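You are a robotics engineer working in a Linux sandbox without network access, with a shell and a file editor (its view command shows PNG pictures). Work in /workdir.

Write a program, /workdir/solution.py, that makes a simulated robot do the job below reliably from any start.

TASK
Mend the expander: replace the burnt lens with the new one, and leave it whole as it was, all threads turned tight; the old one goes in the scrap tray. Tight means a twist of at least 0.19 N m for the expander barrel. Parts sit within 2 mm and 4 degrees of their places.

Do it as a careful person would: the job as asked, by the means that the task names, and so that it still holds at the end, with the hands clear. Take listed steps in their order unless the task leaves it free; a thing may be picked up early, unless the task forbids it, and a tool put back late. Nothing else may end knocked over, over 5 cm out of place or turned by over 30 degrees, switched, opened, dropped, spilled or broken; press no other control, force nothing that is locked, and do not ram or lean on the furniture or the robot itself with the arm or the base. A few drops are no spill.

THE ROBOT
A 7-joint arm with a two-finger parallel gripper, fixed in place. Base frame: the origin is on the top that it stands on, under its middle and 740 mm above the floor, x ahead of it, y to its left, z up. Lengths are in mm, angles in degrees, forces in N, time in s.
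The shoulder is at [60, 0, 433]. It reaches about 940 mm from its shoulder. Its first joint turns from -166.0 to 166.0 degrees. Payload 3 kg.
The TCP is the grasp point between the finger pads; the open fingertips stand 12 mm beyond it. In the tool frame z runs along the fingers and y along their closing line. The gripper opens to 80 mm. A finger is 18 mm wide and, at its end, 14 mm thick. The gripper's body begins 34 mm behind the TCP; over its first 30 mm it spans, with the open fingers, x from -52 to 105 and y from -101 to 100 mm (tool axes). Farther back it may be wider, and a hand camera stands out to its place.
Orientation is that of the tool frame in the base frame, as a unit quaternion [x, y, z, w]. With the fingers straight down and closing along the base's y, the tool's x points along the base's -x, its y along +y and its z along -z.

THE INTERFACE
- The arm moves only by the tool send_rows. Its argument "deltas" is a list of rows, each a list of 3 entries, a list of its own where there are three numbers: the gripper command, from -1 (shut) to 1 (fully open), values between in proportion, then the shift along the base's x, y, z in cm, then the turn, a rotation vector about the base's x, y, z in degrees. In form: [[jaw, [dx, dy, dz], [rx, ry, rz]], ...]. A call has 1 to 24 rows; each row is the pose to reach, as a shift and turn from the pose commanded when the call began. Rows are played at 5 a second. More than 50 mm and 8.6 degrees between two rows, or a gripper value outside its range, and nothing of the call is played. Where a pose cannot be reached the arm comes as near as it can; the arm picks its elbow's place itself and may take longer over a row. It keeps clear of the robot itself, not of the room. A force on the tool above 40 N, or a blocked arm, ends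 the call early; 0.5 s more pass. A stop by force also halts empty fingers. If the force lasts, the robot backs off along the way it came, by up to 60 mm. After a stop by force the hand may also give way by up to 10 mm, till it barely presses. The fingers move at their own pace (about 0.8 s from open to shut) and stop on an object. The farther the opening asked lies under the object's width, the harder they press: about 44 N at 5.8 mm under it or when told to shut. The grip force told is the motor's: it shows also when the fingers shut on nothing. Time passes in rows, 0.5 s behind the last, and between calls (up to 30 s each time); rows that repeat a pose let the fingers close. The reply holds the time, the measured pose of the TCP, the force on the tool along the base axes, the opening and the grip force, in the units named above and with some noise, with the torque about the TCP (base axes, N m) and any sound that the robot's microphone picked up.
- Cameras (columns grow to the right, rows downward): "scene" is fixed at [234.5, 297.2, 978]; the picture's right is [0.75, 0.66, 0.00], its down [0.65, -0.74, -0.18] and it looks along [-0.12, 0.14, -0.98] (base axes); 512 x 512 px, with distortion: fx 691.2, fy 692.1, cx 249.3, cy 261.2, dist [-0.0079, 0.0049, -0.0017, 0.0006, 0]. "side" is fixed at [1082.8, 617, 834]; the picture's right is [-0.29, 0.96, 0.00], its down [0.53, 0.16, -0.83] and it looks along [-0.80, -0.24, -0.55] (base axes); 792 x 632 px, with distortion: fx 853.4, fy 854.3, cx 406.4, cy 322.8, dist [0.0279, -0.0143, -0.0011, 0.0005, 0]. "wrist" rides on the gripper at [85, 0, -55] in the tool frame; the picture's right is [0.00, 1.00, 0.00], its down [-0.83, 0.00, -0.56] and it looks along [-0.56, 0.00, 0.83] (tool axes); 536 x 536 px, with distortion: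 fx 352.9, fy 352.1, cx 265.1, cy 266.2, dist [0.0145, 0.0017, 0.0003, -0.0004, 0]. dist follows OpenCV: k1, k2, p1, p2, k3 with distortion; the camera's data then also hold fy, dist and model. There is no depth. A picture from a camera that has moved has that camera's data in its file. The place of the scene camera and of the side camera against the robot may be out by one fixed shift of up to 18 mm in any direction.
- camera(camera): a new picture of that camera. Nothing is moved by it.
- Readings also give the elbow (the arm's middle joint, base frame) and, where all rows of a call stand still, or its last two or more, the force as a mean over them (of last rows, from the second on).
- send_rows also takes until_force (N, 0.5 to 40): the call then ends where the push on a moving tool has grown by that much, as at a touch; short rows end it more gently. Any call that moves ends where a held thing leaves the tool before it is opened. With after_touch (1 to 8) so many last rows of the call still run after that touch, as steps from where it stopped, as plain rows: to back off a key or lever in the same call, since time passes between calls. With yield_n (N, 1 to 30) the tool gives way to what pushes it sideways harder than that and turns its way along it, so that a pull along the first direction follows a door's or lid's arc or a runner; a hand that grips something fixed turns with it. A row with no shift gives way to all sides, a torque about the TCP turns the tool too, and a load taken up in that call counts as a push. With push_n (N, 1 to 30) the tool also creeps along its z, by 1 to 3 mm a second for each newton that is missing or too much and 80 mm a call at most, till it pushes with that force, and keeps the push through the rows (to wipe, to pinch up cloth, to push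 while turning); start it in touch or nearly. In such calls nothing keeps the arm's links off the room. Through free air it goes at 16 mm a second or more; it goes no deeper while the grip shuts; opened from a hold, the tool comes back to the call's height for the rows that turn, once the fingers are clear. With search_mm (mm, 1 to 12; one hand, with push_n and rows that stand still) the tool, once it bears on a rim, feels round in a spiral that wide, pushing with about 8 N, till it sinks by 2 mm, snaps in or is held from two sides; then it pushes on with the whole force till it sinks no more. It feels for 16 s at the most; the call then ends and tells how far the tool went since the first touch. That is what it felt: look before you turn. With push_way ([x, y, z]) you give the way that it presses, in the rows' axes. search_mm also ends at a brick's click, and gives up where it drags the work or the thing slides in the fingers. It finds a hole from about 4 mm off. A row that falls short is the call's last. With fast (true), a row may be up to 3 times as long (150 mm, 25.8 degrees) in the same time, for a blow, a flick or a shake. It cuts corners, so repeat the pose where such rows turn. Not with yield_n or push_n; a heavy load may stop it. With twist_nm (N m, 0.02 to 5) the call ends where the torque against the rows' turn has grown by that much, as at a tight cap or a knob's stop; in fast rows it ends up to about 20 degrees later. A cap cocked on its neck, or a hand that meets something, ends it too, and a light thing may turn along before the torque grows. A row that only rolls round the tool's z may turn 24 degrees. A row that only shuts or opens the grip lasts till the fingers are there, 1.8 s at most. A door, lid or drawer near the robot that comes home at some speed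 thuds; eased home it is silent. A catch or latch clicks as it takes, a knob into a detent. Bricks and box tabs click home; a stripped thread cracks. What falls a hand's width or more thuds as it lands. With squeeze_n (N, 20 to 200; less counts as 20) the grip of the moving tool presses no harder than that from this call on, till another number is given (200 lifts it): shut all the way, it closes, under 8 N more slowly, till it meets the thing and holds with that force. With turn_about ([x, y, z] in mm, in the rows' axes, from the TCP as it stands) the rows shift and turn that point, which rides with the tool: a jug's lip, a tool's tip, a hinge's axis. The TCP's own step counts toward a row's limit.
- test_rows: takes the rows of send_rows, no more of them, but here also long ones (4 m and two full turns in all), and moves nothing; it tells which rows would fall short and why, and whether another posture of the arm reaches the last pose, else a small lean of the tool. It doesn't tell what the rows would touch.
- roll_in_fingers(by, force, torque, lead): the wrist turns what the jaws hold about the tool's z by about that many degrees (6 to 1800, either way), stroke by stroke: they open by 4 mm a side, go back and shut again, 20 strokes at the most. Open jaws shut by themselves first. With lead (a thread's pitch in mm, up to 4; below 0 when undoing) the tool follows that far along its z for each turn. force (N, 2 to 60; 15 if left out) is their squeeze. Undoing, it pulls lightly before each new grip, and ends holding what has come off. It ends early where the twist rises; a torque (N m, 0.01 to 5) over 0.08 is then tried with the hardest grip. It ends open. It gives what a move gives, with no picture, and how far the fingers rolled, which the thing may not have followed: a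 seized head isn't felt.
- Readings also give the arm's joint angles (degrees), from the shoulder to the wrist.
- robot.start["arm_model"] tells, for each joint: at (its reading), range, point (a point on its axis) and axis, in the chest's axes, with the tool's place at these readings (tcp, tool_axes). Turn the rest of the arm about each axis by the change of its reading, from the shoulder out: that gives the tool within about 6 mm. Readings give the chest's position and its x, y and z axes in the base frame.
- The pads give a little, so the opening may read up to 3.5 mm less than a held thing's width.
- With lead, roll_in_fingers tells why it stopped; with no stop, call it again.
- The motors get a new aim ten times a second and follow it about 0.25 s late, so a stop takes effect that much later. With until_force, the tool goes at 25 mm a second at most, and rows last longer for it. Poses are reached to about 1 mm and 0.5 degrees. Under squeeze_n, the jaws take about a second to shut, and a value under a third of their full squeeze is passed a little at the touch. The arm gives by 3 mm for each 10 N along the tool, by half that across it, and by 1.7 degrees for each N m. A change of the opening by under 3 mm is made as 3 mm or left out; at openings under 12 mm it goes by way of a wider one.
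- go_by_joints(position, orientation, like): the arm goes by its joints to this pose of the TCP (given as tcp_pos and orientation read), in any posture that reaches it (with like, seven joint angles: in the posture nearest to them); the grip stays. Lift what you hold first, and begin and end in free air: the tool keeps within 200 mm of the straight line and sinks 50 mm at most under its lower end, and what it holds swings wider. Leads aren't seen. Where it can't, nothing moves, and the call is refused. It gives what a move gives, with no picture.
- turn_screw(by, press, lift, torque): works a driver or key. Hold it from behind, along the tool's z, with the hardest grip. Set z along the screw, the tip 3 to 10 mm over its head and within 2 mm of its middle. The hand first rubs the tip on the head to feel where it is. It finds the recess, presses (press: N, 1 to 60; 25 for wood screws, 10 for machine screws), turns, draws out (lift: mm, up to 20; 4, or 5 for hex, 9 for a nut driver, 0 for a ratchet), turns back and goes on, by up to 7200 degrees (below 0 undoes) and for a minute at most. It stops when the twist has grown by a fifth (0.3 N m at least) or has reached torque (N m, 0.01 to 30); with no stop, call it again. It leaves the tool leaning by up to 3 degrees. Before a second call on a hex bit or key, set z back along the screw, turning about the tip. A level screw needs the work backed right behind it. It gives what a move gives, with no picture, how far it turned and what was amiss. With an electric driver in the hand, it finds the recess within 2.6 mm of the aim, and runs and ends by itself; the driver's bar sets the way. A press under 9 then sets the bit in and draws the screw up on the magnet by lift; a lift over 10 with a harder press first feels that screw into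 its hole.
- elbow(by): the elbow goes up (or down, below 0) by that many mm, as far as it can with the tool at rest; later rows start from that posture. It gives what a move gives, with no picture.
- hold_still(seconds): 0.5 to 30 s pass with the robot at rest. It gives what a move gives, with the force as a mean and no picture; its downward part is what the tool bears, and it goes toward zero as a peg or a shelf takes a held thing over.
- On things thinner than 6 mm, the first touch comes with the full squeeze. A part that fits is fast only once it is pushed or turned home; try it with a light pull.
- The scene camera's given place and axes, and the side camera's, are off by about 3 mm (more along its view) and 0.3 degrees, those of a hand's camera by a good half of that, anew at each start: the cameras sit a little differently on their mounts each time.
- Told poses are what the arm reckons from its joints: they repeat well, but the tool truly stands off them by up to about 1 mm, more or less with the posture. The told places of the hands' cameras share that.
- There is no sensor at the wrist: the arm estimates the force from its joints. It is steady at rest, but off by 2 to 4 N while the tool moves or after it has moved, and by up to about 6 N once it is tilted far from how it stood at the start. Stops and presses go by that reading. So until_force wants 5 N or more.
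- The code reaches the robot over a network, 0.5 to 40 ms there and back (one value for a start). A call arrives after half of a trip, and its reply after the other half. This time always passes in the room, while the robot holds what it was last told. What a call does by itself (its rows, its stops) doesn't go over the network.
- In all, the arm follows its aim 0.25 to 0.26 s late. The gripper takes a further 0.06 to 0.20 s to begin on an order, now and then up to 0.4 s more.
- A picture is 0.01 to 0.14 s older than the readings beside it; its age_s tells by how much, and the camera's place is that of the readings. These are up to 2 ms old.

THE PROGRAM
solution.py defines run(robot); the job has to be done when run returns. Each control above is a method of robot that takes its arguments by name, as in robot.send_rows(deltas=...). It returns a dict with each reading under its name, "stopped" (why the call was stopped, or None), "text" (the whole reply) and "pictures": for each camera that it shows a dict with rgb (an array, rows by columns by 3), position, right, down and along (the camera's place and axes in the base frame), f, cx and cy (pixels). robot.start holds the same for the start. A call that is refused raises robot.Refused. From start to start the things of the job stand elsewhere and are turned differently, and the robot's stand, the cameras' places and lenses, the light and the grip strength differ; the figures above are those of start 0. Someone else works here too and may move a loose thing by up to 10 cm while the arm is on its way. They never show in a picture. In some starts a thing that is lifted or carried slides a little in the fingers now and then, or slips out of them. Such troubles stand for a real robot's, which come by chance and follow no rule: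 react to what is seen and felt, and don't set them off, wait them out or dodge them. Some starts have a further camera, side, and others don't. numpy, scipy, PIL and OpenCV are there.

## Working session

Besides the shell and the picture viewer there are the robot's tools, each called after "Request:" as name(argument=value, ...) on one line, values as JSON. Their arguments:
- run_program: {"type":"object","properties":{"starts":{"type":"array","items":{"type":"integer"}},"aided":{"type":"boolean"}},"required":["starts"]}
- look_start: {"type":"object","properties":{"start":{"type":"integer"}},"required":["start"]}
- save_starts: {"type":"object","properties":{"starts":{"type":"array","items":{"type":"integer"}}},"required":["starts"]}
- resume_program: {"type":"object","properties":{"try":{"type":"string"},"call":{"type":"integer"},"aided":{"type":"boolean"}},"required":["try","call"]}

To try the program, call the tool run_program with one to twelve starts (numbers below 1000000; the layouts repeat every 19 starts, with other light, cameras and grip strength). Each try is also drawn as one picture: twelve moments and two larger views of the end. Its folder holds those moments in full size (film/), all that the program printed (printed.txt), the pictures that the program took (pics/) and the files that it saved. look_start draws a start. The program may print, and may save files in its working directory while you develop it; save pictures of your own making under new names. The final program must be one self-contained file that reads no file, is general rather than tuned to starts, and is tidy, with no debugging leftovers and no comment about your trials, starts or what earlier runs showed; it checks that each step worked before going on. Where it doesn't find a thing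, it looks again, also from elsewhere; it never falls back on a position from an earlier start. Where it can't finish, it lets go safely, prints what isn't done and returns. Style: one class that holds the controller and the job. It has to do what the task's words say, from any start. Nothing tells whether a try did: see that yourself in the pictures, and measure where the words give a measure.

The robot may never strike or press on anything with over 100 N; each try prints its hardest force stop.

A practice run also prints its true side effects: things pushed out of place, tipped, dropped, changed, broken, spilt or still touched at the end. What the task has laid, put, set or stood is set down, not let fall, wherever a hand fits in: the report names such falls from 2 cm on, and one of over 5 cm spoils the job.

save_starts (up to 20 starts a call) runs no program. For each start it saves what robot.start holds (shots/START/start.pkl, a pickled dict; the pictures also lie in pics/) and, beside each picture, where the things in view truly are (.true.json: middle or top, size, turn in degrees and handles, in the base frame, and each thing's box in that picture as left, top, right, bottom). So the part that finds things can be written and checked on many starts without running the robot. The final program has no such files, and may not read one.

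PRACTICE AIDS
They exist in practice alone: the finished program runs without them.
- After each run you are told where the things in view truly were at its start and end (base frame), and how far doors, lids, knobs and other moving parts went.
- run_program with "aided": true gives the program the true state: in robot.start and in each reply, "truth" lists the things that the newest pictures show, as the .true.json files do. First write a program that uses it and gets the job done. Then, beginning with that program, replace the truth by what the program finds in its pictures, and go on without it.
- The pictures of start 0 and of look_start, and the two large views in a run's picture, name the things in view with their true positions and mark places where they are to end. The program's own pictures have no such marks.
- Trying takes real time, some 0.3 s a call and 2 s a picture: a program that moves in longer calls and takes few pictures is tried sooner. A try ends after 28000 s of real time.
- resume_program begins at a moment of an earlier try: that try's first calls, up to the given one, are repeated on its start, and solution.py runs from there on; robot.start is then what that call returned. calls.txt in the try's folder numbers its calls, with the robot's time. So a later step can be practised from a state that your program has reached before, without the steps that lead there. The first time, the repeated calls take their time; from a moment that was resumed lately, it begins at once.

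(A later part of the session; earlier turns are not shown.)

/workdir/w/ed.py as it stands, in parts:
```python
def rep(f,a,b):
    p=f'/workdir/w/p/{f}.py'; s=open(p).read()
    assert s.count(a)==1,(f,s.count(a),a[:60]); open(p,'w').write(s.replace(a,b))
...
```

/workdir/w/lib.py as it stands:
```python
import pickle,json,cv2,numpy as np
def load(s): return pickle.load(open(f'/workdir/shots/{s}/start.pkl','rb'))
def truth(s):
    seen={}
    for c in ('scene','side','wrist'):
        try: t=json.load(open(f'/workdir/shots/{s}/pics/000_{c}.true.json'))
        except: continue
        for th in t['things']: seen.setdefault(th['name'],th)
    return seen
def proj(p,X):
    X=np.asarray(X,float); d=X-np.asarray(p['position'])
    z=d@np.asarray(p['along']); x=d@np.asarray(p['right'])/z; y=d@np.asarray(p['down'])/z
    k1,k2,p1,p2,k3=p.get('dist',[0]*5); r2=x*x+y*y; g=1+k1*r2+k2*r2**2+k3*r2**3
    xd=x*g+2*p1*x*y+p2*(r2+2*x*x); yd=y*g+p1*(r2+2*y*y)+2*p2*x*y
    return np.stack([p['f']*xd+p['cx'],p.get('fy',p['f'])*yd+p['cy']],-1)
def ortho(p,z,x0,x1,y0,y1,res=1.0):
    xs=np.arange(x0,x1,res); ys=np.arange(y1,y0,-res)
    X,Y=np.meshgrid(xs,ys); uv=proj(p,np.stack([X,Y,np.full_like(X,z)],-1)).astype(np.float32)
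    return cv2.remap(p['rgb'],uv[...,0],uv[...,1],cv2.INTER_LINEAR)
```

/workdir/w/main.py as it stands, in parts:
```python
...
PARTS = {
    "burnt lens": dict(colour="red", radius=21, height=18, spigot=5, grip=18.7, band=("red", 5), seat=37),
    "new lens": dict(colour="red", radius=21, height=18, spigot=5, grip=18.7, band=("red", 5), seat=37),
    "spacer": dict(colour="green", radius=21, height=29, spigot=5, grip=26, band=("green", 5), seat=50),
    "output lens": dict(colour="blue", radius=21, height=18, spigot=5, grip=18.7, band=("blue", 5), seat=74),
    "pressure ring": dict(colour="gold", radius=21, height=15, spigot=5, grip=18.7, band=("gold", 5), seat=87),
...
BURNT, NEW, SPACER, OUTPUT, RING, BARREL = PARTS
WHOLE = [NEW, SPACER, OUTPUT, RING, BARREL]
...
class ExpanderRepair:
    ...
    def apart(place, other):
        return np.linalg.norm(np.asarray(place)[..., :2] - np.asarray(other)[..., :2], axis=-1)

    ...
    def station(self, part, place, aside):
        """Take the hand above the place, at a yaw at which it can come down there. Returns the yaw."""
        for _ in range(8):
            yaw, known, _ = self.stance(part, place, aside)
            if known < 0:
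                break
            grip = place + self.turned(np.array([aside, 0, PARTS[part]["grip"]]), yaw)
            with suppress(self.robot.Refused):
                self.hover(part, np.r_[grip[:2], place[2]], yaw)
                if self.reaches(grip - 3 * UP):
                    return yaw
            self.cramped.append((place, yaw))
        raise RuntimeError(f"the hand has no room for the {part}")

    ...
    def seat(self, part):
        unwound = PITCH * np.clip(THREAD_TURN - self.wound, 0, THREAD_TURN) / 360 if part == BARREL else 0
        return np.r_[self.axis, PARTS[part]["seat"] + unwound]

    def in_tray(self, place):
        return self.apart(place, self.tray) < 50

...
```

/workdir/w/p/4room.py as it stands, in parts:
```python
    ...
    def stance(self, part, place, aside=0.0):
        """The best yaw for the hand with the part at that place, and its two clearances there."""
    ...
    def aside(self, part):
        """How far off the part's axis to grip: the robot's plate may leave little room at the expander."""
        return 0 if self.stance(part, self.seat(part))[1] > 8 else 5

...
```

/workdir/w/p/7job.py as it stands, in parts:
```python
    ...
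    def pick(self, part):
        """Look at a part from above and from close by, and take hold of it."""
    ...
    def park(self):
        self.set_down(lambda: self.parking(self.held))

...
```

```bash
cd /workdir; cat w/p/7*.py; cat w/dev.py; cat w/build.sh w/final.sh w/lg.sh w/tr.sh w/res.sh w/exp.sh
```

```text
    # ---- handling ----

    def grip(self, part):
        """Shut the fingers. Returns whether they have the part between them."""
        self.set_jaws(0, squeeze_n=SQUEEZE)
        return -4 < self.now["width"] - 2 * PARTS[part]["radius"] < 1.5

    def release(self):
        self.held = None
        if self.jaw == -1:
            self.set_jaws(np.clip(self.now["width"] + 12, 50, 80))

    def take(self, part, hang):
        self.held, self.hang = part, hang
        self.places.pop(part, None)
        self.stacked = [other for other in self.stacked if other != part]

    def check_hold(self):
        """See how far the held part has slid in the fingers."""
        slide = self.slide(self.look(), self.held, self.tcp + self.turned(self.hang, self.yaw),
                           self.top(self.held, self.hang)[2] + FINGERTIP)
        self.log("hold", self.held, slide, self.hang)
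        if slide is not None and slide > 1.5:
            self.hang = self.hang - UP * slide

    def pick(self, part):
        """Look at a part from above and from close by, and take hold of it."""
        aside = self.aside(part)
        self.set_jaws(self.opening(part))
        for _ in range(4):
            place = self.places.get(part, self.seat(part))
            yaw = self.station(part, place, aside)
            self.look()
            if self.moved:
                continue
            if part in self.places and part not in self.seen:
                break
            place = self.places.get(part, place)
            self.move(self.top(part, place) + UP * LOOK_HEIGHT, yaw, until_force=10)
            found, share, _ = self.fit([self.look()], part, place)
            self.log("inspect", part, place, found - place, share)
            if share < 0.45 or self.moved:
                continue
            place = found if part in self.places else place
            grip = place + self.turned(np.array([aside, 0, PARTS[part]["grip"]]), yaw)
            if self.move(grip + 5 * UP, yaw, step=5, until_force=8) or self.move(grip, yaw, step=2, until_force=8):
                continue
            if self.grip(part):
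                self.yaws[part] = yaw
                self.take(part, self.turned(place - self.tcp, -yaw) * [1, 0, 1])
                return
            self.set_jaws(self.opening(part))
        self.places.pop(part, None)
        raise InterruptedError(f"the {part} could not be taken where it was")

    def square(self):
        """Pinch the parts in the expander at each joint from two sides, so that they drop into one another."""
        lowest, highest = self.stacked[0], self.stacked[-1]
        least = max(self.seat(lowest)[2] + PARTS[lowest]["grip"], self.top(highest, self.seat(highest))[2] - 26)
        aside = self.aside(lowest)
        for _ in range(2):
            self.set_jaws(self.opening(lowest) + 10)
            yaw = self.station(lowest, self.seat(lowest), aside)
            for height in sorted({max(least, self.seat(part)[2] + FINGERTIP + 1) for part in self.stacked}):
                if not self.move(np.r_[self.axis + aside * self.heading(yaw), height], yaw, step=5, until_force=8):
                    self.grip(lowest)
                    self.set_jaws(self.opening(lowest) + 10)
            self.yaws[lowest] = yaw + 90

    def carry(self, target):
        """Take the held part above the place that target() gives. Returns that place and the yaw."""
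        for _ in range(4):
            place = target()
            yaw = self.yaws[self.held] = self.station(self.held, place, -self.hang[0])
            self.check_hold()
            if not self.moved:
                break
        return place, yaw

    def gap(self, place):
        """How far the held part's foot is above that place."""
        return self.tcp[2] + self.hang[2] - place[2]

    def lower(self, place, yaw):
        """Bring the held part's foot down on that place, or till it meets something."""
        self.touch(place - self.turned(self.hang, yaw), yaw)
        if self.gap(place) > 1.5:
            self.check_hold()
        self.log("lowered", self.held, place, self.gap(place))

    def set_down(self, target):
        """Stand the held part at the place that target() gives, and see that it stands."""
        part = self.held
        for _ in range(3):
            place, yaw = self.carry(target)
            place = self.grounded(self.tray if self.in_tray(place) else place)
            self.lower(place, yaw)
            if self.gap(place) < 8:
                break
            self.table_map[self.apart(self.cells, place) < 30] = 0
        self.release()
        self.places[part] = place
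        self.rise(TRAVEL_HEIGHT)
        self.look()
        if part not in self.seen:
            del self.places[part]
            raise InterruptedError(f"the {part} does not stand where it was put")

    def park(self):
        self.set_down(lambda: self.parking(self.held))

    def insert(self):
        """Set the held part into the expander, working it past the rims that stop it short."""
        part = self.held
        seat, yaw = self.carry(lambda: self.seat(part))
        over_ring = [self.top(RING, self.seat(RING)) - 5 * UP] if part == BARREL else []
        for place in over_ring + [seat]:
            self.lower(place, yaw)
            if self.gap(place) > 1.5:
                self.send(count=8, push_n=10)
                self.log("pressed", self.gap(place))
            if self.gap(place) > 2.5:
                self.send(count=4, push_n=10, search_mm=3)
                self.log("searched", self.gap(place))
            if self.gap(place) > 2.5:
                raise InterruptedError(f"the {part} did not go in")
        self.release()
        self.stacked.append(part)
        self.move(self.top(part, seat) + UP * LOOK_HEIGHT, yaw)
        if not self.seated(self.look(), part):
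            raise InterruptedError(f"the {part} does not sit in its place")

    # ---- the barrel's thread ----

    def straddle(self):
        """Bring the open fingers down round the barrel. Returns the yaws between which they can turn it."""
        low, high = self.stroke(self.seat(BARREL))
        self.set_jaws(self.opening(BARREL))
        self.hover(BARREL, self.seat(BARREL), (low + high) / 2)
        if self.move(self.seat(BARREL) + UP * PARTS[BARREL]["grip"], self.yaw, step=5, until_force=8):
            raise InterruptedError("the hand met something over the barrel")
        return low, high

    def turn_barrel(self, first, last, **options):
        """Grip the barrel anew at the first yaw and turn it to the last. Returns whether that ended early."""
        self.release()
        self.roll(first)
        self.move(self.seat(BARREL) + UP * PARTS[BARREL]["grip"], first)
        if not self.grip(BARREL):
            raise InterruptedError("the barrel could not be gripped")
        if self.wound == 0:
            self.send(-1.5 * UP)
        self.stroke_start = self.tcp, self.yaw
        stopped = self.roll(last, **options)
        self.wound -= self.wrap(self.yaw - self.stroke_start[1])
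        return stopped

    def unscrew(self):
        """Undo the barrel to the last part of its thread. The hand, shut on it, goes round the true axis."""
        low, high = self.straddle()
        centres = []
        for _ in range(60):
            if self.wound <= high - low:
                return
            if not self.turn_barrel(low, high):
                start, yaw = self.stroke_start
                spin = np.exp(1j * np.radians(self.yaw - yaw))
                centres.append((complex(*self.tcp[:2]) - spin * complex(*start[:2])) / (1 - spin))
                centre = np.mean(centres[len(centres) // 2:])
                self.axis = np.array([centre.real, centre.imag])
        raise RuntimeError("the barrel does not turn")

    def follows(self, place):
        """Whether the hand gets up to that place with a light pull."""
        return not self.send(place - self.tcp, count=5, until_force=9) and self.tcp[2] > place[2] - 3

    def take_off(self):
        """From a fresh posture, go on undoing the barrel in short strokes till it follows a light pull."""
        self.release()
        low, high = self.straddle()
        last = (low + high) / 2
        first = max(low, last - 60)
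        for _ in range(30):
            if self.wound <= 0:
                # at the very start of its thread the barrel comes free only after it has gone in a little
                self.wound = 0
                self.turn_barrel(first + 20, first)
            self.turn_barrel(first, last)
            start = self.tcp
            if self.wound <= 0 and any(self.follows(start + 7 * UP) for _ in range(2)):
                self.log("pull", self.wound, self.tcp[2] - start[2], self.axis)
                self.wound = 0
                self.take(BARREL, UP * (self.seat(BARREL)[2] - start[2]))
                return
        raise RuntimeError("the barrel did not come off")

    def wrench(self, first):
        """Turn the barrel slowly to its stop, lean on it and let go. Returns whether it stood a firm twist."""
        self.turn_barrel(first, first - 45, step=4, twist_nm=FIRM_TWIST)
        start = self.yaw
        self.roll(start - 6, step=1.5)
        self.wound += self.wrap(start - self.yaw)
        loaded = self.now["wrist_torque"][2]
        self.release()
        self.log("twist", self.wound, loaded, self.now["wrist_torque"][2])
        return self.wound > THREAD_TURN + 3 and loaded - self.now["wrist_torque"][2] > 0.8 * FIRM_TWIST

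    def tighten(self):
        """Screw the barrel on, quickly at first, till it has gone all the way and stands a firm twist."""
        low, high = self.straddle()
        for _ in range(60):
            left = THREAD_TURN - 30 - self.wound
            if left < 10:
                break
            self.turn_barrel(high, max(low, high - left), step=15, twist_nm=FIRM_TWIST)
        self.tight = left < 10 and any(self.wrench(high - 4 * (attempt % 4)) for attempt in range(12))
        if not self.tight:
            self.unscrew()
            self.take_off()
            raise InterruptedError("the barrel did not go home")
        self.rise(TRAVEL_HEIGHT)
        if not self.seated(self.look(), BARREL):
            raise InterruptedError("the barrel does not sit in its place")
        self.overlook(self.polar(self.axis)[1])
        self.look()

    # ---- the job ----

    def scrapped(self):
        return BURNT in self.places and self.in_tray(self.places[BURNT])

    def step(self):
        """Do the next thing that the job needs. Returns False when there is none."""
        opening = BURNT in self.stacked
        if opening and BARREL in self.stacked:
            self.unscrew()
            self.take_off()
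            self.park()
        elif opening and self.stacked[1:]:
            self.pick(self.stacked[-1])
            self.park()
        elif opening or BURNT in self.places and not self.scrapped():
            self.pick(BURNT)
            self.set_down(lambda: self.grounded(self.tray))
        elif self.stacked != WHOLE:
            self.pick(WHOLE[len(self.stacked)])
            self.insert()
        elif not self.tight:
            self.tighten()
        else:
            return False
        return True

    def mend(self):
        """Work through the job, taking stock after each mishap, unless the same one keeps coming back."""
        prepare, mishaps = self.survey, []
        while True:
            try:
                prepare()
                prepare = self.take_stock
                while self.step():
                    pass
                return
            except InterruptedError as mishap:
                mishaps.append(str(mishap))
                if mishaps.count(str(mishap)) > 3:
                    raise
                print(f"Taking stock: {mishap}.")
                self.log("MISHAP", mishap)

    def withdraw(self):
        """Set down what is held, at a free spot or else straight below, and lift the open hand clear."""
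        for move in (lambda: self.held and self.park(),
                     lambda: self.held and self.touch(np.r_[self.tcp[:2], -self.hang[2]], self.yaw),
                     self.release, lambda: self.rise(TRAVEL_HEIGHT + 30)):
            try:
                move()
            except Exception as error:
                print(f"While withdrawing: {error}.")

    def run(self):
        try:
            self.move(np.r_[self.tcp[:2], CLEAR_HEIGHT], self.yaw)
            self.mend()
        except Exception as error:
            print(f"Stopped: {error}.")
            self.log(traceback.format_exc())
            self.withdraw()
        goals = {"the burnt lens is not in the scrap tray": self.scrapped(),
                 "the new lens is not fitted": NEW in self.stacked,
                 "the expander is not whole": self.stacked[1:] == WHOLE[1:],
                 "the barrel has not been tightened": self.tight}
        undone = [goal for goal, reached in goals.items() if not reached]
        print("Not done: " + "; ".join(undone) + "." if undone else "The expander is mended.")


def run(robot):
    ExpanderRepair(robot).run()


# ---- dev ----
import pickle, time, traceback
np.set_printoptions(precision=2, suppress=True, linewidth=220)
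class Proxy:
    def __init__(s, robot):
        s.r = robot; s.start = robot.start; s.Refused = robot.Refused; s.n = 0; s.t0 = time.time(); s.pics = []; s.f = open('trace.txt', 'w'); s.truth = {}; s.path = []; s.last = robot.start
        for t in robot.start.get('truth', []) or []: s.truth[t['name']] = t
    def __getattr__(s, name):
        def call(**kw):
            s.n += 1
            try: rep = getattr(s.r, name)(**kw)
            except s.Refused as e:
                print(s.n, name, 'REFUSED', e, file=s.f); raise
            opt = {k: v for k, v in kw.items() if k not in ('deltas', 'position', 'orientation', 'like')}
            if 'deltas' in kw: opt['rows'] = (len(kw['deltas']), round(kw['deltas'][-1][0], 2), np.round(np.array(kw['deltas'][-1][1]) * 10, 1).tolist(), np.round(kw['deltas'][-1][2], 1).tolist())
            if name == 'camera':
                s.pics.append((s.n, rep, s.last))
                ch = []
                for t in rep.get('truth', []) or []:
                    o = s.truth.get(t['name']); s.truth[t['name']] = t
                    if 'centre' in t and (o is None or o['centre'] != t['centre'] or o['tilt'] != t['tilt']): ch.append((t['name'], t['centre'], t['tilt']))
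                print(s.n, 'camera', ch, file=s.f)
            elif 'tcp_pos' in rep:
                m = Rotation.from_quat(rep['orientation']).as_matrix()
                extra = [l for l in rep['text'].split('\n') if not l.startswith('stop') and l.split(':')[0] not in ('mean force', 'time_s', 'tcp_pos', 'orientation', 'contact_force', 'wrist_torque', 'width', 'finger_force', 'joint angles', 'elbow', "joints allow a turn about the tool's z of", 'taken', 'chest position', 'chest axes')]
                line = f"{s.n} {name[:4]} {opt} R{time.time()-s.t0:.0f} t{rep['time_s']} p{rep['tcp_pos']} yaw {np.degrees(np.arctan2(m[0,1],-m[1,1])):.1f} tilt {np.degrees(np.arccos(min(1,-m[2,2]))):.1f} F{rep['contact_force']} T{rep['wrist_torque']} w{rep['width']} {rep['finger_force']} q{[int(v) for v in rep['joint angles']]} {rep['stopped'] or ''} {extra or ''}"
                print(line, file=s.f)
                if any('first touch' not in l for l in extra) or (rep['stopped'] and 'asked' not in rep['stopped']): print('  !', s.n, name[:4], round(rep['tcp_pos'][2]), (rep['stopped'] or '').replace('stopped in ', '')[:45], str(extra)[-70:])
                s.path.append((s.n, name, s.last['joint angles'], rep['joint angles'], rep['width'])); s.last = rep
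            else: print(s.n, name, opt, rep['text'], file=s.f)
            s.f.flush()
            return rep
        return call
_run = run
def _log(self, *a):
    a = [round(float(v), 2) if isinstance(v, (float, np.floating)) else v for v in a]
    print('  #', *a, file=self.robot.f)
    if a[0] == 'MISHAP': pickle.dump({k: v for k, v in self.__dict__.items() if k not in ('robot', 'now', 'cells')}, open('state%d.pkl' % self.robot.n, 'wb'))
ExpanderRepair.log = _log
def run(robot):
    p = Proxy(robot)
    try: _run(p)
    except Exception: print(traceback.format_exc()[-300:]); print(traceback.format_exc(), file=p.f); p.camera(camera='wrist'); p.hold_still(seconds=2); p.camera(camera='wrist')
    finally:
        p.f.close(); pickle.dump(dict(pics=[(n, {k: v for k, v in r.items() if k != 'pictures'}, {c: {k: v for k, v in q.items() if k != 'rgb'} for c, q in r['pictures'].items()}, l) for n, r, l in p.pics], path=p.path, truth=p.truth), open('log.pkl', 'wb'))
cd /workdir; cat w/p/*.py > w/main.py; cat w/main.py w/dev.py > solution.py; python3 -m py_compile solution.py
cd /workdir; cat w/p/*.py | grep -v '^ *self\.log(' > solution.py; python3 -m py_compile solution.py; cp solution.py w/final.py
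# lg.sh RUN : log lines
awk '/^[0-9]+ /{n=$1} /^  #/ && !/centre|pull|stroke/{print n, $0}' /workdir/runs/$1/trace.txt | sed -E 's/ +/ /g; s/; the commanded.*//' | cut -c1-${2:-130}
# tr.sh RUN lo hi [width] : compact trace between call numbers
awk -v lo=$2 -v hi=$3 '/^[0-9]+ /{n=$1} n>=lo && n<=hi' /workdir/runs/$1/trace.txt | sed -E "s/send \{/{/; s/'rows': //; s/'until_force'/uf/; s/out of reach, approached as far as the arm can//; s/; the commanded pose.*//; s/the force on the tool changed by as much as was asked/FORCE/; s/ T\[[^]]*\]//; s/, \[-?0\.[0-9], -?0\.[0-9], -?0\.[0-9]\]\)/)/; s/, /,/g" | cut -c1-${4:-170}
# res.sh RUN CALL : build for resume_program with the state saved at that call
s=${1##*start}; sh /workdir/w/exp.sh $((s % 19)) <<E

def _run(robot):
    e = ExpanderRepair(robot); e.__dict__.update(pickle.load(open('/workdir/runs/$1/state$2.pkl', 'rb'))); e.survey = e.take_stock
    $3
    e.run()
E
# usage: sh w/exp.sh START < tail
cd /workdir; cat w/p/*.py > w/main.py; cat w/main.py w/dev.py - > solution.py
python3 - $1 <<'E'
import sys
s=open('/workdir/solution.py').read()
s=s.replace('robot.start["arm_model"]','MODEL').replace("class ExpanderRepair:","import pickle\nS0=pickle.load(open('/workdir/shots/%s/start.pkl','rb')); MODEL=S0['arm_model']\nclass ExpanderRepair:"%sys.argv[1]).replace('+ robot.start["chest position"], self.tool\n','+ robot.start["chest position"], Rotation.from_quat(S0["orientation"]).as_matrix()\n')
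open('/workdir/solution.py','w').write(s)
E
```

```bash
cd /workdir; sh w/lg.sh 062_start167 150 | head -90; grep -h -E "# (pressed|searched|lowered)" runs/062_*/trace.txt | awk '{print $2, $NF}' | sort | awk '{a[$1]=a[$1]" "$2} END{for(k in a) print k, a[k]}'
```

```text
19 # calibrated [200.36 195.9 ] 0.72 [-1.42 -0.03 0.03]
111 # hold barrel -0.25 [ -0. -0. -57.8]
113 # lowered barrel [280.1 100. 0. ] 0.0
122 # inspect pressure ring [200.1 195.61 87. ] [-0.28 -0.09 0. ] 1.0
133 # hold pressure ring 0.0 [ -0.55 0. -18.5 ]
135 # lowered pressure ring [180.1 320. 0. ] 0.0
146 # inspect output lens [200.1 195.61 74. ] [ 0.71 -0.25 0. ] 0.99
153 # hold output lens 0.0 [ 0.08 0. -18.5 ]
155 # lowered output lens [310.1 210. 0. ] -0.3
164 # inspect spacer [200.1 195.61 50. ] [-0.12 -0.38 0. ] 0.99
175 # hold spacer 3.25 [ 0.21 -0. -25.2 ]
177 # lowered spacer [390.1 280. 0. ] 1.35
188 # inspect burnt lens [200.1 195.61 37. ] [0.39 0.51 0. ] 1.0
199 # hold burnt lens -0.25 [ -5.44 0. -18.6 ]
201 # lowered burnt lens [303. 325.11 4. ] 0.1
210 # inspect new lens [384.77 211.46 0. ] [0.21 0.35 0. ] 1.0
221 # hold new lens -0.5 [ -4.7 -0. -18.7]
223 # lowered new lens [200.1 195.61 37. ] -0.1
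226 # seated new lens [0.01 0.56] 0.97
235 # inspect spacer [389.98 280.89 0. ] [ 1.2 -1.06 0. ] 0.74
246 # hold spacer 0.0 [ 0.24 -0. -26.8 ]
248 # lowered spacer [200.1 195.61 50. ] 0.4
251 # seated spacer [0.14 0.54] 0.97
258 # inspect output lens [309.86 210.72 0. ] [-0.1 -0.53 0. ] 0.89
265 # hold output lens -0.25 [ 0.08 0. -18.3 ]
267 # lowered output lens [200.1 195.61 74. ] -0.2
270 # seated output lens [0.12 0.19] 0.99
279 # inspect pressure ring [180.29 319.54 0. ] [0.2 0.28 0. ] 1.0
283 # MISHAP the pressure ring has slipped out of the fingers
286 # identified pressure ring [207.78 346.23 0. ]
297 # seated output lens [0.49 0.39] 0.97
297 # stock ['new lens', 'spacer', 'output lens'] {'barrel': array([281.59, 98.32, 0. ]), 'burnt lens': array([298.86, 332.24, 4. ]), 'pressure ring':
305 # inspect pressure ring [208.21 346.48 0. ] [ 1.35 -0.28 0. ] 0.64
316 # hold pressure ring 0.25 [ -0.06 -0. -19. ]
319 # hold pressure ring 0.25 [ -0.06 -0. -19. ]
319 # lowered pressure ring [200.1 195.61 87. ] 4.9
320 # pressed 4.8
321 # searched 2.4
324 # seated pressure ring [-1.06 5.01] 0.88
324 # MISHAP the pressure ring does not sit in its place
335 # seated pressure ring [-0.68 3.86] 0.96
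335 # seated pressure ring [-1.13 4.68] 0.96
335 # seated pressure ring [-1.41 4.04] 1.0
335 # seated pressure ring [-0.81 3.5 ] 1.0
335 # stock ['new lens', 'spacer', 'output lens', 'pressure ring'] {'barrel': array([281.69, 98.79, 0. ]), 'burnt lens': array([298.86, 332.24, 4. ])}
360 # MISHAP the parts in the expander lay askew
371 # seated pressure ring [-0.38 0.13] 1.0
371 # stock ['new lens', 'spacer', 'output lens', 'pressure ring'] {'barrel': array([281.73, 98.76, 0. ]), 'burnt lens': array([298.86, 332.24, 4. ])}
377 # inspect barrel [280.86 100.41 0. ] [-0.07 -0.25 0. ] 0.94
384 # hold barrel -0.5 [ -0.6 0. -57.5]
386 # lowered barrel [200.1 195.61 97. ] -3.7
388 # lowered barrel [200.1 195.61 34. ] 0.9
748 # MISHAP the barrel did not go home
754 # hold barrel 0.75 [ -0. -0. -58.3]
756 # lowered barrel [310.1 130. 0. ] -0.5
768 # seated pressure ring [0.03 1.11] 1.0
768 # stock ['new lens', 'spacer', 'output lens', 'pressure ring'] {'burnt lens': array([298.86, 332.24, 4. ]), 'barrel': array([311.61, 129.74, 0. ])
774 # inspect barrel [311.71 129.74 0. ] [-0.5 0.07 0. ] 0.94
781 # hold barrel -0.5 [ -0.37 0. -57.7 ]
783 # lowered barrel [200.33 195.84 97. ] -3.5
785 # lowered barrel [200.33 195.84 34. ] 1.3
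1130 # MISHAP the barrel did not go home
1136 # hold barrel -0.75 [ -0. -0. -57.7]
1138 # lowered barrel [310.1 130. 0. ] -0.5
1150 # seated pressure ring [-0.15 0.29] 1.0
1150 # stock ['new lens', 'spacer', 'output lens', 'pressure ring'] {'burnt lens': array([298.86, 332.24, 4. ]), 'barrel': array([311.52, 130.23, 0. ]
1156 # inspect barrel [311.31 130.09 0. ] [-0.53 0.3 0. ] 0.93
1163 # hold barrel -0.25 [ 0.28 -0. -57.5 ]
1165 # lowered barrel [200.04 195.49 97. ] -3.7
1167 # lowered barrel [200.04 195.49 34. ] 1.1
1517 # MISHAP the barrel did not go home
1523 # hold barrel -0.25 [ -0. -0. -58.]
1525 # lowered barrel [310.1 130. 0. ] -0.3
1537 # seated pressure ring [-0.88 0.96] 1.0
1537 # stock ['new lens', 'spacer', 'output lens', 'pressure ring'] {'burnt lens': array([298.86, 332.24, 4. ]), 'barrel': array([311.38, 130.84, 0. ]
1543 # inspect barrel [311.04 130.86 0. ] [-0.19 0.46 0. ] 0.93
1550 # hold barrel -0.5 [ 0.08 0. -57.5 ]
1552 # lowered barrel [200.47 195.31 97. ] -2.8
1554 # lowered barrel [200.47 195.31 34. ] 0.5
1904 # Traceback (most recent call last):
1908 # hold barrel 1.75 [ -0. -0. -57.7]
1910 # lowered barrel [310.1 130. 0. ] -2.05
lowered  -0.0 -0.0 -0.0 -0.0 -0.05 -0.1 -0.1 -0.1 -0.1 -0.1 -0.1 -0.1 -0.1 -0.1 -0.1 -0.1 -0.1 -0.1 -0.1 -0.1 -0.1 -0.1 -0.1 -0.1 -0.1 -0.2 -0.2 -0.2 -0.2 -0.2 -0.2 -0.2 -0.2 -0.2 -0.2 -0.2 -0.3 -0.3 -0.3 -0.3 -0.3 -0.3 -0.3 -0.3 -0.4 -0.4 -0.5 -0.5 -0.6 -2.05 -2.8 -3.2 -3.4 -3.5 -3.5 -3.5 -3.6 -3.7 -3.7 -3.7 -3.8 -3.8 -3.9 -4.0 0.0 0.0 0.0 0.0 0.0 0.0 0.0 0.0 0.0 0.0 0.0 0.0 0.0 0.0 0.0 0.0 0.0 0.0 0.0 0.1 0.1 0.1 0.1 0.1 0.1 0.1 0.1 0.1 0.1 0.1 0.1 0.1 0.1 0.2 0.2 0.2 0.2 0.2 0.2 0.2 0.2 0.2 0.3 0.3 0.3 0.3 0.3 0.3 0.3 0.4 0.4 0.4 0.4 0.4 0.4 0.4 0.4 0.5 0.5 0.6 0.6 0.6 0.7 0.9 0.95 1.1 1.3 1.35 2.8 2.8 3.0 3.8 4.9
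searched  -2.1 2.4
pressed  -0.1 -0.4 0.1 2.7 4.8
```

```bash
cd /workdir; cat w/att.py | head -80; ls w; cat w/ed.py w/rl.py
```

```text
from rl import *
import re,time
from scipy.optimize import least_squares
NM = {'spacer': 'spacer tube', 'output lens': 'output lens', 'pressure ring': 'pressure ring', 'burnt lens': 'burnt lens', 'barrel': 'expander barrel', 'new lens': 'new lens'}
def patch(self, view, colour, place):
    mask = (view[colour] > 0.5) & ((colour != "gold") | (np.angle(view["chroma"], deg=True) < HUE))
    mask = cv2.morphologyEx(mask.astype(np.uint8), cv2.MORPH_OPEN, np.ones((3, 3), np.uint8))
    hulls = [cv2.convexHull(c)[:, 0] for c in cv2.findContours(mask, cv2.RETR_EXTERNAL, cv2.CHAIN_APPROX_SIMPLE)[0]]
    pixel = self.project(view, place)
    return max(hulls, key=lambda h: cv2.contourArea(h) ** 0.5 - self.apart(h, pixel).mean(), default=np.zeros((1, 2)))
HUE=47
def attitude(self, views, part, place):
    colour, radius, low, high = self.sections((part,))[0]
    ways, rim = self.heading(np.arange(0, 360, 10)), self.heading(np.arange(0, 360, 8))
    shape = np.vstack([np.c_[size * rim, np.full(len(rim), z - (low + high) / 2)] for size, z in ((radius, low), (radius, high), (radius - 4, 0))])
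    extents = np.concatenate([(patch(self, view, colour, place) @ ways.T).max(0) for view in views])
    def turn(pose): return Rotation.from_rotvec(np.r_[pose[3:], 0], degrees=True)
    def misses(pose, sign):
        points = pose[:3] + turn(pose).apply(sign * shape)
        return np.r_[np.concatenate([(self.project(view, points) @ ways.T).max(0) for view in views]) - extents, [points[:, 2].min()] * W]
    fits = [(least_squares(misses, np.r_[place, tilt * self.heading(way)], loss="cauchy", f_scale=1.5, args=(sign,), ftol=1e-3), sign) for sign in (1, -1) for tilt, way in ((0, 0), (70, 0), (70, 90), (70, 180), (70, 270))]
    best, sign = min(fits, key=lambda f: f[0].cost)
    other = min(f[0].cost for f in fits if (f[1] * turn(f[0].x).apply(UP)) @ (sign * turn(best.x).apply(UP)) < 0)
    return best.x[:3], sign * turn(best.x).apply(UP), (abs(best.fun) < 2.5).mean(), best.cost, other, best.fun[-1]
W=4
if __name__=='__main__':
  for s in (0,2,4,5,7,9,12,13,16):
    r=f'052_start{s}'; e,P=openrun(r); tr=open(f'/workdir/runs/{r}/trace.txt').read()
    for m in re.finditer(r'examined (\D+) (\d+)',tr):
        part,n=m.group(1),int(m.group(2)); views=[e.tinted(P[k]) for k in (n-6,n-4,n-2,n)]; T=P[n]['truth'][NM[part]]; t=time.time()
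        mid,ax,sh,c,o,lo=attitude(e,views,part,np.r_[np.array(T['centre'][:2])+[8,-8],20])
        cen=mid-ax*(2.5 if part!='barrel' else 0)
        print(s,part[:8],'true',T['centre'][2],T['tilt'],'| err',(cen-T['centre']).round(1),'tilt %.0f az %.0f (yaw %.0f) share %.2f cost %.0f/%.0f low %.1f t%.1f'%(np.degrees(np.arccos(ax[2])),np.degrees(np.arctan2(ax[1],ax[0])),T['yaw'],sh,c,o,lo,time.time()-t))
a.png
aim.py
att.py
att2.py
b.png
base.py
build.sh
c1.py
cyc.py
dev.py
dip.py
drop.py
drop2.py
e.py
ed.py
exp.sh
final.py
final.sh
final_v2.py
fl.py
gb.py
gba.py
gbb.py
k2.py
k3.py
kin.py
kin0.py
lg.sh
lib.py
m2.py
m_scene.png
m_side.png
m_wrist.png
main.py
maps19.pkl
mk19.py
mkstate.py
mont.py
moved.py
p
p_old1
p_v1
p_v2
park.py
plate.py
res.sh
rl.py
s1.py
scat.py
sheet.py
sm.sh
t.py
t1.py
t10.py
t2.py
t3.py
t4.py
t5.py
t6.py
t7.py
t8.py
t9.py
tr.py
tr.sh
def rep(f,a,b):
    p=f'/workdir/w/p/{f}.py'; s=open(p).read()
    assert s.count(a)==1,(f,s.count(a),a[:60]); open(p,'w').write(s.replace(a,b))
def fn(f,name,new):
    """replace a method"""
    import re
    p=f'/workdir/w/p/{f}.py'; s=open(p).read()
    m=re.search(r'(    @\w+\n)?    def '+name+r'\(.*?\n\n(?=    def |    @|    # ----|\ndef |\Z)',s,re.S); assert m,name
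    open(p,'w').write(s[:m.start()]+new+s[m.end():])
"""replay helpers: pictures of a run with their camera data"""
import pickle,glob,cv2,numpy as np,sys,os
sys.path.insert(0,'/workdir/w')
from lib import load
exec(open('/workdir/w/main.py').read())
np.set_printoptions(precision=2,suppress=True,linewidth=200)
class R: pass
def openrun(name):
    L=pickle.load(open(f'/workdir/runs/{name}/log.pkl','rb')); fs=sorted(glob.glob(f'/workdir/runs/{name}/pics/*_wrist.png'))
    fs=[f for f in fs if not os.path.basename(f).startswith('000')]
    assert len(fs)==len(L['pics']),(len(fs),len(L['pics']))
    P={}; T={}
    for f,(n,rep,pics,last) in zip(fs,L['pics']):
        for t in rep.get('truth',[]) or []: T[t['name']]=t
        P[n]=dict(pics['wrist'],rgb=cv2.imread(f)[...,::-1].copy(),last=last,truth=dict(T),shown={t['name'] for t in rep.get('truth',[]) or []})
    r=R(); r.start=load(int(name.split('start')[1])%19); e=ExpanderRepair(r); e.log=lambda *a:None
    ks=sorted(P)[:3]; e.table_colour=np.median([P[k]['rgb'][40:330,140:400] for k in ks],(0,1,2)).astype(np.float32)
    for l in open(f'/workdir/runs/{name}/trace.txt'):
        if 'calibrated' in l: e.mount=np.array(l.split('[')[-1].split(']')[0].split(),float)[-3:]
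    return e,P
def sheet(ims,cols=4,sz=400,fn='/workdir/w/a.png'):
    out=[]
    for lab,im in ims:
        if im.dtype!=np.uint8: im=(np.clip(im,0,1)*255).astype(np.uint8)
        if im.ndim==2: im=np.dstack([im]*3)
        im=cv2.resize(np.ascontiguousarray(im[...,::-1]),(sz,sz),interpolation=cv2.INTER_AREA); cv2.putText(im,str(lab),(5,18),0,0.55,(0,255,0),2); out.append(im)
    while len(out)%cols: out.append(np.zeros_like(out[0]))
    cv2.imwrite(fn,np.vstack([np.hstack(out[i:i+cols]) for i in range(0,len(out),cols)]))
```

```bash
cd /workdir/w; python3 - <<'E'
from ed import *
rep('5move','raise RuntimeError(f"the hand has no room for the {part}")','raise InterruptedError(f"the hand has no room for the {part}")')
rep('7job','''    def square(self):''','''    def fetch(self, part):
        """Take hold of a part, after parking elsewhere a neighbour that leaves the hand no room at it."""
        place = self.places.get(part, self.seat(part))
        nearness = {other: PARTS[other]["height"] - self.apart(place, stand) for other, stand in self.places.items()
                    if other != part and not self.in_tray(stand) and self.apart(place, stand) < 130}
        if nearness and self.stance(part, place, self.aside(part))[1] < 2:
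            self.pick(max(nearness, key=nearness.get))
            self.park()
        self.pick(part)

    def square(self):''')
rep('7job','''            self.pick(self.stacked[-1])
''','''            self.fetch(self.stacked[-1])
''')
rep('7job','''            self.pick(BURNT)
''','''            self.fetch(BURNT)
''')
rep('7job','''            self.pick(WHOLE[len(self.stacked)])
''','''            self.fetch(WHOLE[len(self.stacked)])
''')
E
cd ..; sh w/build.sh
```

```text
(no output)
```

Request:
run_program(starts=[160,170,171,172,173,174,175,176,177,178,179,180], aided=true)

```text
start 160: the program ran to its end; ended at 564 s after 365 calls; force stops 0; side effects: none; picture: runs/065_start160/film.png
truly, at the start (base frame, mm): new lens middle [270.0, 280.0, 9.0], turned 39.0 degrees; output lens middle [94.0, 302.0, 83.0], turned 45.0 degrees; pressure ring middle [94.0, 302.0, 95.0], turned 45.0 degrees; expander barrel middle [94.0, 302.0, 69.0], turned 45.0 degrees; exp scrap top [240.0, 414.0, 4.0], turned 160.0 degrees; scrap tray middle [240.0, 414.0, 13.0], turned 160.0 degrees; guard roof middle [394.0, 553.0, 16.0], turned 45.0 degrees
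truly, at the end (base frame, mm): new lens middle [94.0, 302.0, 46.0], turned 75.0 degrees; output lens middle [94.0, 302.0, 83.0], turned -168.0 degrees; pressure ring middle [93.0, 302.0, 95.0], turned -11.0 degrees; expander barrel middle [94.0, 302.0, 69.0], turned -21.0 degrees; burnt lens middle [241.0, 415.0, 13.0], turned -18.0 degrees; exp scrap top [240.0, 414.0, 4.0], turned 160.0 degrees; expander leaflet middle [-78.0, 431.0, 133.0], turned 55.0 degrees; scrap tray middle [240.0, 414.0, 13.0], turned 160.0 degrees
  ! 65 send 119   at its end (1 is at the shoulder); short by 5.0 mm and 0.0 degrees)']
The expander is mended.

start 170: the program ran to its end; ended at 541 s after 351 calls; force stops 0; side effects: none; picture: runs/065_start170/film.png
truly, at the start (base frame, mm): new lens middle [273.0, -64.0, 9.0], turned -81.0 degrees; output lens middle [280.0, 97.0, 83.0], turned 0.0 degrees; pressure ring middle [280.0, 97.0, 95.0], turned 0.0 degrees; expander barrel middle [280.0, 97.0, 69.0], turned 0.0 degrees; exp scrap top [478.0, 146.0, 4.0], turned -116.0 degrees; slotted post middle [635.0, 207.0, 55.0], turned -2.0 degrees; scrap tray middle [478.0, 146.0, 13.0], turned -116.0 degrees; beam dump middle [725.0, 207.0, 18.0], turned 0.0 degrees; guard roof middle [670.0, 62.0, 16.0], turned 0.0 degrees; expander leaflet middle [209.0, 384.0, 133.0], turned 12.0 degrees; guard leaflet middle [880.0, 385.0, 133.0], turned 0.0 degrees
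truly, at the end (base frame, mm): new lens middle [280.0, 97.0, 46.0], turned -69.0 degrees; output lens middle [280.0, 97.0, 83.0], turned -24.0 degrees; pressure ring middle [280.0, 96.0, 95.0], turned -96.0 degrees; expander barrel middle [280.0, 97.0, 69.0], turned 16.0 degrees; burnt lens middle [480.0, 147.0, 13.0], turned 0.0 degrees; exp scrap top [478.0, 146.0, 4.0], turned -116.0 degrees; scrap tray middle [478.0, 146.0, 13.0], turned -116.0 degrees; slotted post middle [635.0, 207.0, 55.0], turned -2.0 degrees; expander leaflet middle [209.0, 384.0, 133.0], turned 12.0 degrees
The expander is mended.

start 171: the program ran to its end; ended at 575 s after 362 calls; force stops 0; side effects: none; picture: runs/065_start171/film.png
truly, at the start (base frame, mm): new lens middle [234.0, 335.0, 9.0], turned 35.0 degrees; output lens middle [94.0, 302.0, 83.0], turned 45.0 degrees; pressure ring middle [94.0, 302.0, 95.0], turned 45.0 degrees; expander barrel middle [94.0, 302.0, 69.0], turned 45.0 degrees; exp scrap top [122.0, 473.0, 4.0], turned 52.0 degrees; scrap tray middle [122.0, 473.0, 13.0], turned 52.0 degrees; expander leaflet middle [-66.0, 603.0, 133.0], turned 42.0 degrees; slotted post middle [267.0, 631.0, 55.0], turned 43.0 degrees
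truly, at the end (base frame, mm): new lens middle [94.0, 302.0, 46.0], turned 144.0 degrees; output lens middle [94.0, 301.0, 83.0], turned -39.0 degrees; pressure ring middle [94.0, 301.0, 95.0], turned 60.0 degrees; expander barrel middle [94.0, 302.0, 69.0], turned 34.0 degrees; burnt lens middle [119.0, 474.0, 13.0], turned 153.0 degrees; exp scrap top [122.0, 473.0, 4.0], turned 52.0 degrees; scrap tray middle [122.0, 473.0, 13.0], turned 52.0 degrees; expander leaflet middle [-66.0, 603.0, 133.0], turned 42.0 degrees
The expander is mended.

start 172: the program ran to its end; ended at 593 s after 384 calls; force stops 0; side effects: none; picture: runs/065_start172/film.png
truly, at the start (base frame, mm): new lens middle [30.0, -475.0, 9.0], turned 64.0 degrees; output lens middle [97.0, -280.0, 83.0], turned -90.0 degrees; pressure ring middle [97.0, -280.0, 95.0], turned -90.0 degrees; expander barrel middle [97.0, -280.0, 69.0], turned -90.0 degrees; exp scrap top [163.0, -451.0, 4.0], turned -103.0 degrees; expander leaflet middle [396.0, -194.0, 133.0], turned -93.0 degrees; scrap tray middle [163.0, -451.0, 13.0], turned -103.0 degrees; slotted post middle [207.0, -635.0, 55.0], turned -92.0 degrees; beam dump middle [207.0, -725.0, 18.0], turned -90.0 degrees
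truly, at the end (base frame, mm): new lens middle [97.0, -280.0, 46.0], turned 65.0 degrees; output lens middle [97.0, -280.0, 83.0], turned -132.0 degrees; pressure ring middle [98.0, -279.0, 95.0], turned -92.0 degrees; expander barrel middle [97.0, -280.0, 69.0], turned -105.0 degrees; burnt lens middle [162.0, -449.0, 13.0], turned -178.0 degrees; exp scrap top [163.0, -451.0, 4.0], turned -103.0 degrees; scrap tray middle [163.0, -451.0, 13.0], turned -103.0 degrees; slotted post middle [207.0, -635.0, 55.0], turned -92.0 degrees
The expander is mended.

start 173: the program ran to its end; ended at 542 s after 351 calls; force stops 0; side effects: none; picture: runs/065_start173/film.png
truly, at the start (base frame, mm): new lens middle [262.0, -25.0, 9.0], turned 94.0 degrees; output lens middle [280.0, 47.0, 83.0], turned 0.0 degrees; pressure ring middle [280.0, 47.0, 95.0], turned 0.0 degrees; expander barrel middle [280.0, 47.0, 69.0], turned 0.0 degrees; exp scrap top [495.0, 92.0, 4.0], turned -2.0 degrees
truly, at the end (base frame, mm): new lens middle [280.0, 47.0, 46.0], turned 124.0 degrees; output lens middle [280.0, 47.0, 83.0], turned 42.0 degrees; pressure ring middle [280.0, 47.0, 95.0], turned -17.0 degrees; expander barrel middle [280.0, 47.0, 69.0], turned 21.0 degrees; burnt lens middle [496.0, 91.0, 13.0], turned -59.0 degrees; exp scrap top [495.0, 92.0, 4.0], turned -2.0 degrees; scrap tray middle [495.0, 92.0, 13.0], turned -2.0 degrees; slotted post middle [635.0, 157.0, 55.0], turned -2.0 degrees
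The expander is mended.

start 174: the program ran to its end; ended at 660 s after 399 calls; force stops 0; side effects: none; picture: runs/065_start174/film.png
truly, at the start (base frame, mm): new lens middle [297.0, -6.0, 9.0], turned 123.0 degrees; output lens middle [280.0, 147.0, 83.0], turned 0.0 degrees; pressure ring middle [280.0, 147.0, 95.0], turned 0.0 degrees; expander barrel middle [280.0, 147.0, 69.0], turned 0.0 degrees; exp scrap top [411.0, 175.0, 4.0], turned -78.0 degrees; expander leaflet middle [303.0, 429.0, 133.0], turned 12.0 degrees
truly, at the end (base frame, mm): new lens middle [280.0, 147.0, 46.0], turned 122.0 degrees; spacer tube middle [277.0, 153.0, 70.0], turned -59.0 degrees; output lens middle [301.0, -10.0, 9.0], turned -36.0 degrees; pressure ring middle [501.0, -30.0, 8.0], turned -30.0 degrees; expander barrel middle [410.0, 50.0, 39.0], turned -53.0 degrees; burnt lens middle [412.0, 175.0, 13.0], turned -66.0 degrees; exp scrap top [411.0, 175.0, 4.0], turned -78.0 degrees; scrap tray middle [411.0, 175.0, 13.0], turned -78.0 degrees; expander leaflet middle [303.0, 429.0, 133.0], turned 12.0 degrees; slotted post middle [635.0, 257.0, 55.0], turned -2.0 degrees; guard roof middle [670.0, 112.0, 16.0], turned 0.0 degrees
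  ! 149 go_b 151 the held thing left the tool; the commanded p ['heard: thud']
Taking stock: the spacer has slipped out of the fingers.
Taking stock: the output lens did not go in.
Taking stock: the output lens did not go in.
Taking stock: the spacer could not be taken where it was.
Taking stock: the spacer could not be taken where it was.
Taking stock: the spacer could not be taken where it was.
Stopped: the spacer could not be taken where it was.
Not done: the expander is not whole; the barrel has not been tightened.

start 175: the program ran to its end; ended at 561 s after 357 calls; force stops 0; side effects: none; picture: runs/065_start175/film.png
truly, at the start (base frame, mm): new lens middle [180.0, -280.0, 9.0], turned 153.0 degrees; output lens middle [97.0, -280.0, 83.0], turned -90.0 degrees; pressure ring middle [97.0, -280.0, 95.0], turned -90.0 degrees; expander barrel middle [97.0, -280.0, 69.0], turned -90.0 degrees; exp scrap top [175.0, -489.0, 4.0], turned -88.0 degrees
truly, at the end (base frame, mm): new lens middle [97.0, -280.0, 46.0], turned 171.0 degrees; output lens middle [97.0, -280.0, 83.0], turned -16.0 degrees; pressure ring middle [97.0, -280.0, 95.0], turned -93.0 degrees; expander barrel middle [97.0, -280.0, 69.0], turned -105.0 degrees; burnt lens middle [173.0, -490.0, 13.0], turned -162.0 degrees; exp scrap top [175.0, -489.0, 4.0], turned -88.0 degrees; scrap tray middle [175.0, -489.0, 13.0], turned -88.0 degrees; expander leaflet middle [364.0, -250.0, 133.0], turned -95.0 degrees; slotted post middle [207.0, -635.0, 55.0], turned -92.0 degrees
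The expander is mended.

start 176: the program ran to its end; ended at 627 s after 423 calls; force stops 0; side effects: none; picture: runs/065_start176/film.png
truly, at the start (base frame, mm): new lens middle [64.0, 331.0, 9.0], turned -2.0 degrees; output lens middle [129.0, 267.0, 83.0], turned 45.0 degrees; pressure ring middle [129.0, 267.0, 95.0], turned 45.0 degrees; expander barrel middle [129.0, 267.0, 69.0], turned 45.0 degrees; exp scrap top [282.0, 204.0, 4.0], turned -112.0 degrees; scrap tray middle [282.0, 204.0, 13.0], turned -112.0 degrees; guard roof middle [430.0, 518.0, 16.0], turned 45.0 degrees; slotted post middle [303.0, 595.0, 55.0], turned 43.0 degrees
truly, at the end (base frame, mm): new lens middle [130.0, 267.0, 46.0], turned 113.0 degrees; output lens middle [130.0, 266.0, 83.0], turned 15.0 degrees; pressure ring middle [130.0, 267.0, 95.0], turned 15.0 degrees; expander barrel middle [129.0, 267.0, 69.0], turned 32.0 degrees; burnt lens middle [283.0, 206.0, 13.0], turned 66.0 degrees; exp scrap top [282.0, 204.0, 4.0], turned -112.0 degrees; expander leaflet middle [-78.0, 443.0, 133.0], turned 54.0 degrees; slotted post middle [303.0, 595.0, 55.0], turned 43.0 degrees; scrap tray middle [282.0, 204.0, 13.0], turned -112.0 degrees
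The expander is mended.

start 177: the program ran to its end; ended at 563 s after 357 calls; force stops 0; side effects: none; picture: runs/065_start177/film.png
truly, at the start (base frame, mm): new lens middle [4.0, -293.0, 9.0], turned 114.0 degrees; output lens middle [97.0, -280.0, 83.0], turned -90.0 degrees; pressure ring middle [97.0, -280.0, 95.0], turned -90.0 degrees; expander barrel middle [97.0, -280.0, 69.0], turned -90.0 degrees; exp scrap top [118.0, -437.0, 4.0], turned 117.0 degrees; expander leaflet middle [384.0, -355.0, 133.0], turned -93.0 degrees; scrap tray middle [118.0, -437.0, 13.0], turned 117.0 degrees
truly, at the end (base frame, mm): new lens middle [97.0, -280.0, 46.0], turned 112.0 degrees; output lens middle [97.0, -280.0, 83.0], turned -33.0 degrees; pressure ring middle [97.0, -281.0, 95.0], turned -99.0 degrees; expander barrel middle [97.0, -280.0, 69.0], turned -74.0 degrees; burnt lens middle [118.0, -439.0, 13.0], turned -118.0 degrees; exp scrap top [118.0, -437.0, 4.0], turned 117.0 degrees; scrap tray middle [118.0, -437.0, 13.0], turned 117.0 degrees; expander leaflet middle [384.0, -355.0, 133.0], turned -93.0 degrees; slotted post middle [207.0, -635.0, 55.0], turned -92.0 degrees
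The expander is mended.

start 178: the program ran to its end; ended at 546 s after 346 calls; force stops 0; side effects: none; picture: runs/065_start178/film.png
truly, at the start (base frame, mm): new lens middle [347.0, -17.0, 9.0], turned 150.0 degrees; output lens middle [280.0, 97.0, 83.0], turned 0.0 degrees; pressure ring middle [280.0, 97.0, 95.0], turned 0.0 degrees; expander barrel middle [280.0, 97.0, 69.0], turned 0.0 degrees; exp scrap top [419.0, 124.0, 4.0], turned 118.0 degrees; scrap tray middle [419.0, 124.0, 13.0], turned 118.0 degrees; guard roof middle [670.0, 62.0, 16.0], turned 0.0 degrees; slotted post middle [635.0, 207.0, 55.0], turned -2.0 degrees
truly, at the end (base frame, mm): new lens middle [280.0, 97.0, 46.0], turned 151.0 degrees; output lens middle [279.0, 97.0, 83.0], turned -36.0 degrees; pressure ring middle [279.0, 97.0, 95.0], turned -3.0 degrees; expander barrel middle [280.0, 97.0, 69.0], turned -45.0 degrees; burnt lens middle [420.0, 125.0, 13.0], turned -44.0 degrees; exp scrap top [419.0, 124.0, 4.0], turned 118.0 degrees; scrap tray middle [419.0, 124.0, 13.0], turned 118.0 degrees; expander leaflet middle [304.0, 388.0, 133.0], turned 1.0 degrees; slotted post middle [635.0, 207.0, 55.0], turned -2.0 degrees
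The expander is mended.

start 179: the program ran to its end; ended at 570 s after 365 calls; force stops 0; side effects: none; picture: runs/065_start179/film.png
truly, at the start (base frame, mm): new lens middle [270.0, 280.0, 9.0], turned 39.0 degrees; output lens middle [94.0, 302.0, 83.0], turned 45.0 degrees; pressure ring middle [94.0, 302.0, 95.0], turned 45.0 degrees; expander barrel middle [94.0, 302.0, 69.0], turned 45.0 degrees; exp scrap top [240.0, 414.0, 4.0], turned 160.0 degrees; expander leaflet middle [-78.0, 431.0, 133.0], turned 55.0 degrees; scrap tray middle [240.0, 414.0, 13.0], turned 160.0 degrees; slotted post middle [267.0, 631.0, 55.0], turned 43.0 degrees
truly, at the end (base frame, mm): new lens middle [94.0, 302.0, 46.0], turned 75.0 degrees; output lens middle [95.0, 302.0, 83.0], turned -59.0 degrees; pressure ring middle [94.0, 302.0, 95.0], turned -8.0 degrees; expander barrel middle [94.0, 302.0, 69.0], turned 10.0 degrees; burnt lens middle [240.0, 416.0, 13.0], turned -15.0 degrees; exp scrap top [240.0, 414.0, 4.0], turned 160.0 degrees; expander leaflet middle [-78.0, 431.0, 133.0], turned 55.0 degrees; scrap tray middle [240.0, 414.0, 13.0], turned 160.0 degrees
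The expander is mended.

start 180: the program ran to its end; ended at 2396 s after 1903 calls; force stops 0; side effects: none; picture: runs/065_start180/film.png
truly, at the start (base frame, mm): new lens middle [261.0, 327.0, 9.0], turned 105.0 degrees; output lens middle [94.0, 302.0, 83.0], turned 45.0 degrees; pressure ring middle [94.0, 302.0, 95.0], turned 45.0 degrees; expander barrel middle [94.0, 302.0, 69.0], turned 45.0 degrees; exp scrap top [178.0, 454.0, 4.0], turned 27.0 degrees; expander leaflet middle [-140.0, 460.0, 133.0], turned 42.0 degrees; scrap tray middle [178.0, 454.0, 13.0], turned 27.0 degrees; slotted post middle [267.0, 631.0, 55.0], turned 43.0 degrees
truly, at the end (base frame, mm): new lens middle [94.0, 302.0, 46.0], turned 133.0 degrees; spacer tube middle [93.0, 302.0, 65.0], turned 75.0 degrees; output lens middle [93.0, 302.0, 83.0], turned -119.0 degrees; pressure ring middle [94.0, 302.0, 100.0], turned -2.0 degrees; expander barrel middle [211.0, 250.0, 39.0], turned 10.0 degrees; burnt lens middle [177.0, 454.0, 13.0], turned 40.0 degrees; exp scrap top [179.0, 454.0, 4.0], turned 27.0 degrees; scrap tray middle [179.0, 454.0, 13.0], turned 27.0 degrees; guard roof middle [394.0, 553.0, 16.0], turned 45.0 degrees; slotted post middle [267.0, 631.0, 55.0], turned 43.0 degrees; expander leaflet middle [-140.0, 460.0, 133.0], turned 42.0 degrees
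  ! 77 send 156 row 4: the held thing left the tool; the comm []
Taking stock: the barrel has slipped out of the fingers.
  ! 297 go_b 148 the held thing left the tool; the commanded p ['heard: thud']
Taking stock: the pressure ring has slipped out of the fingers.
Taking stock: the pressure ring did not go in.
Taking stock: the pressure ring did not go in.
Taking stock: the barrel did not go home.
Taking stock: the barrel did not go home.
Taking stock: the barrel did not go home.
Stopped: the barrel did not go home.
Not done: the expander is not whole; the barrel has not been tightened.
```

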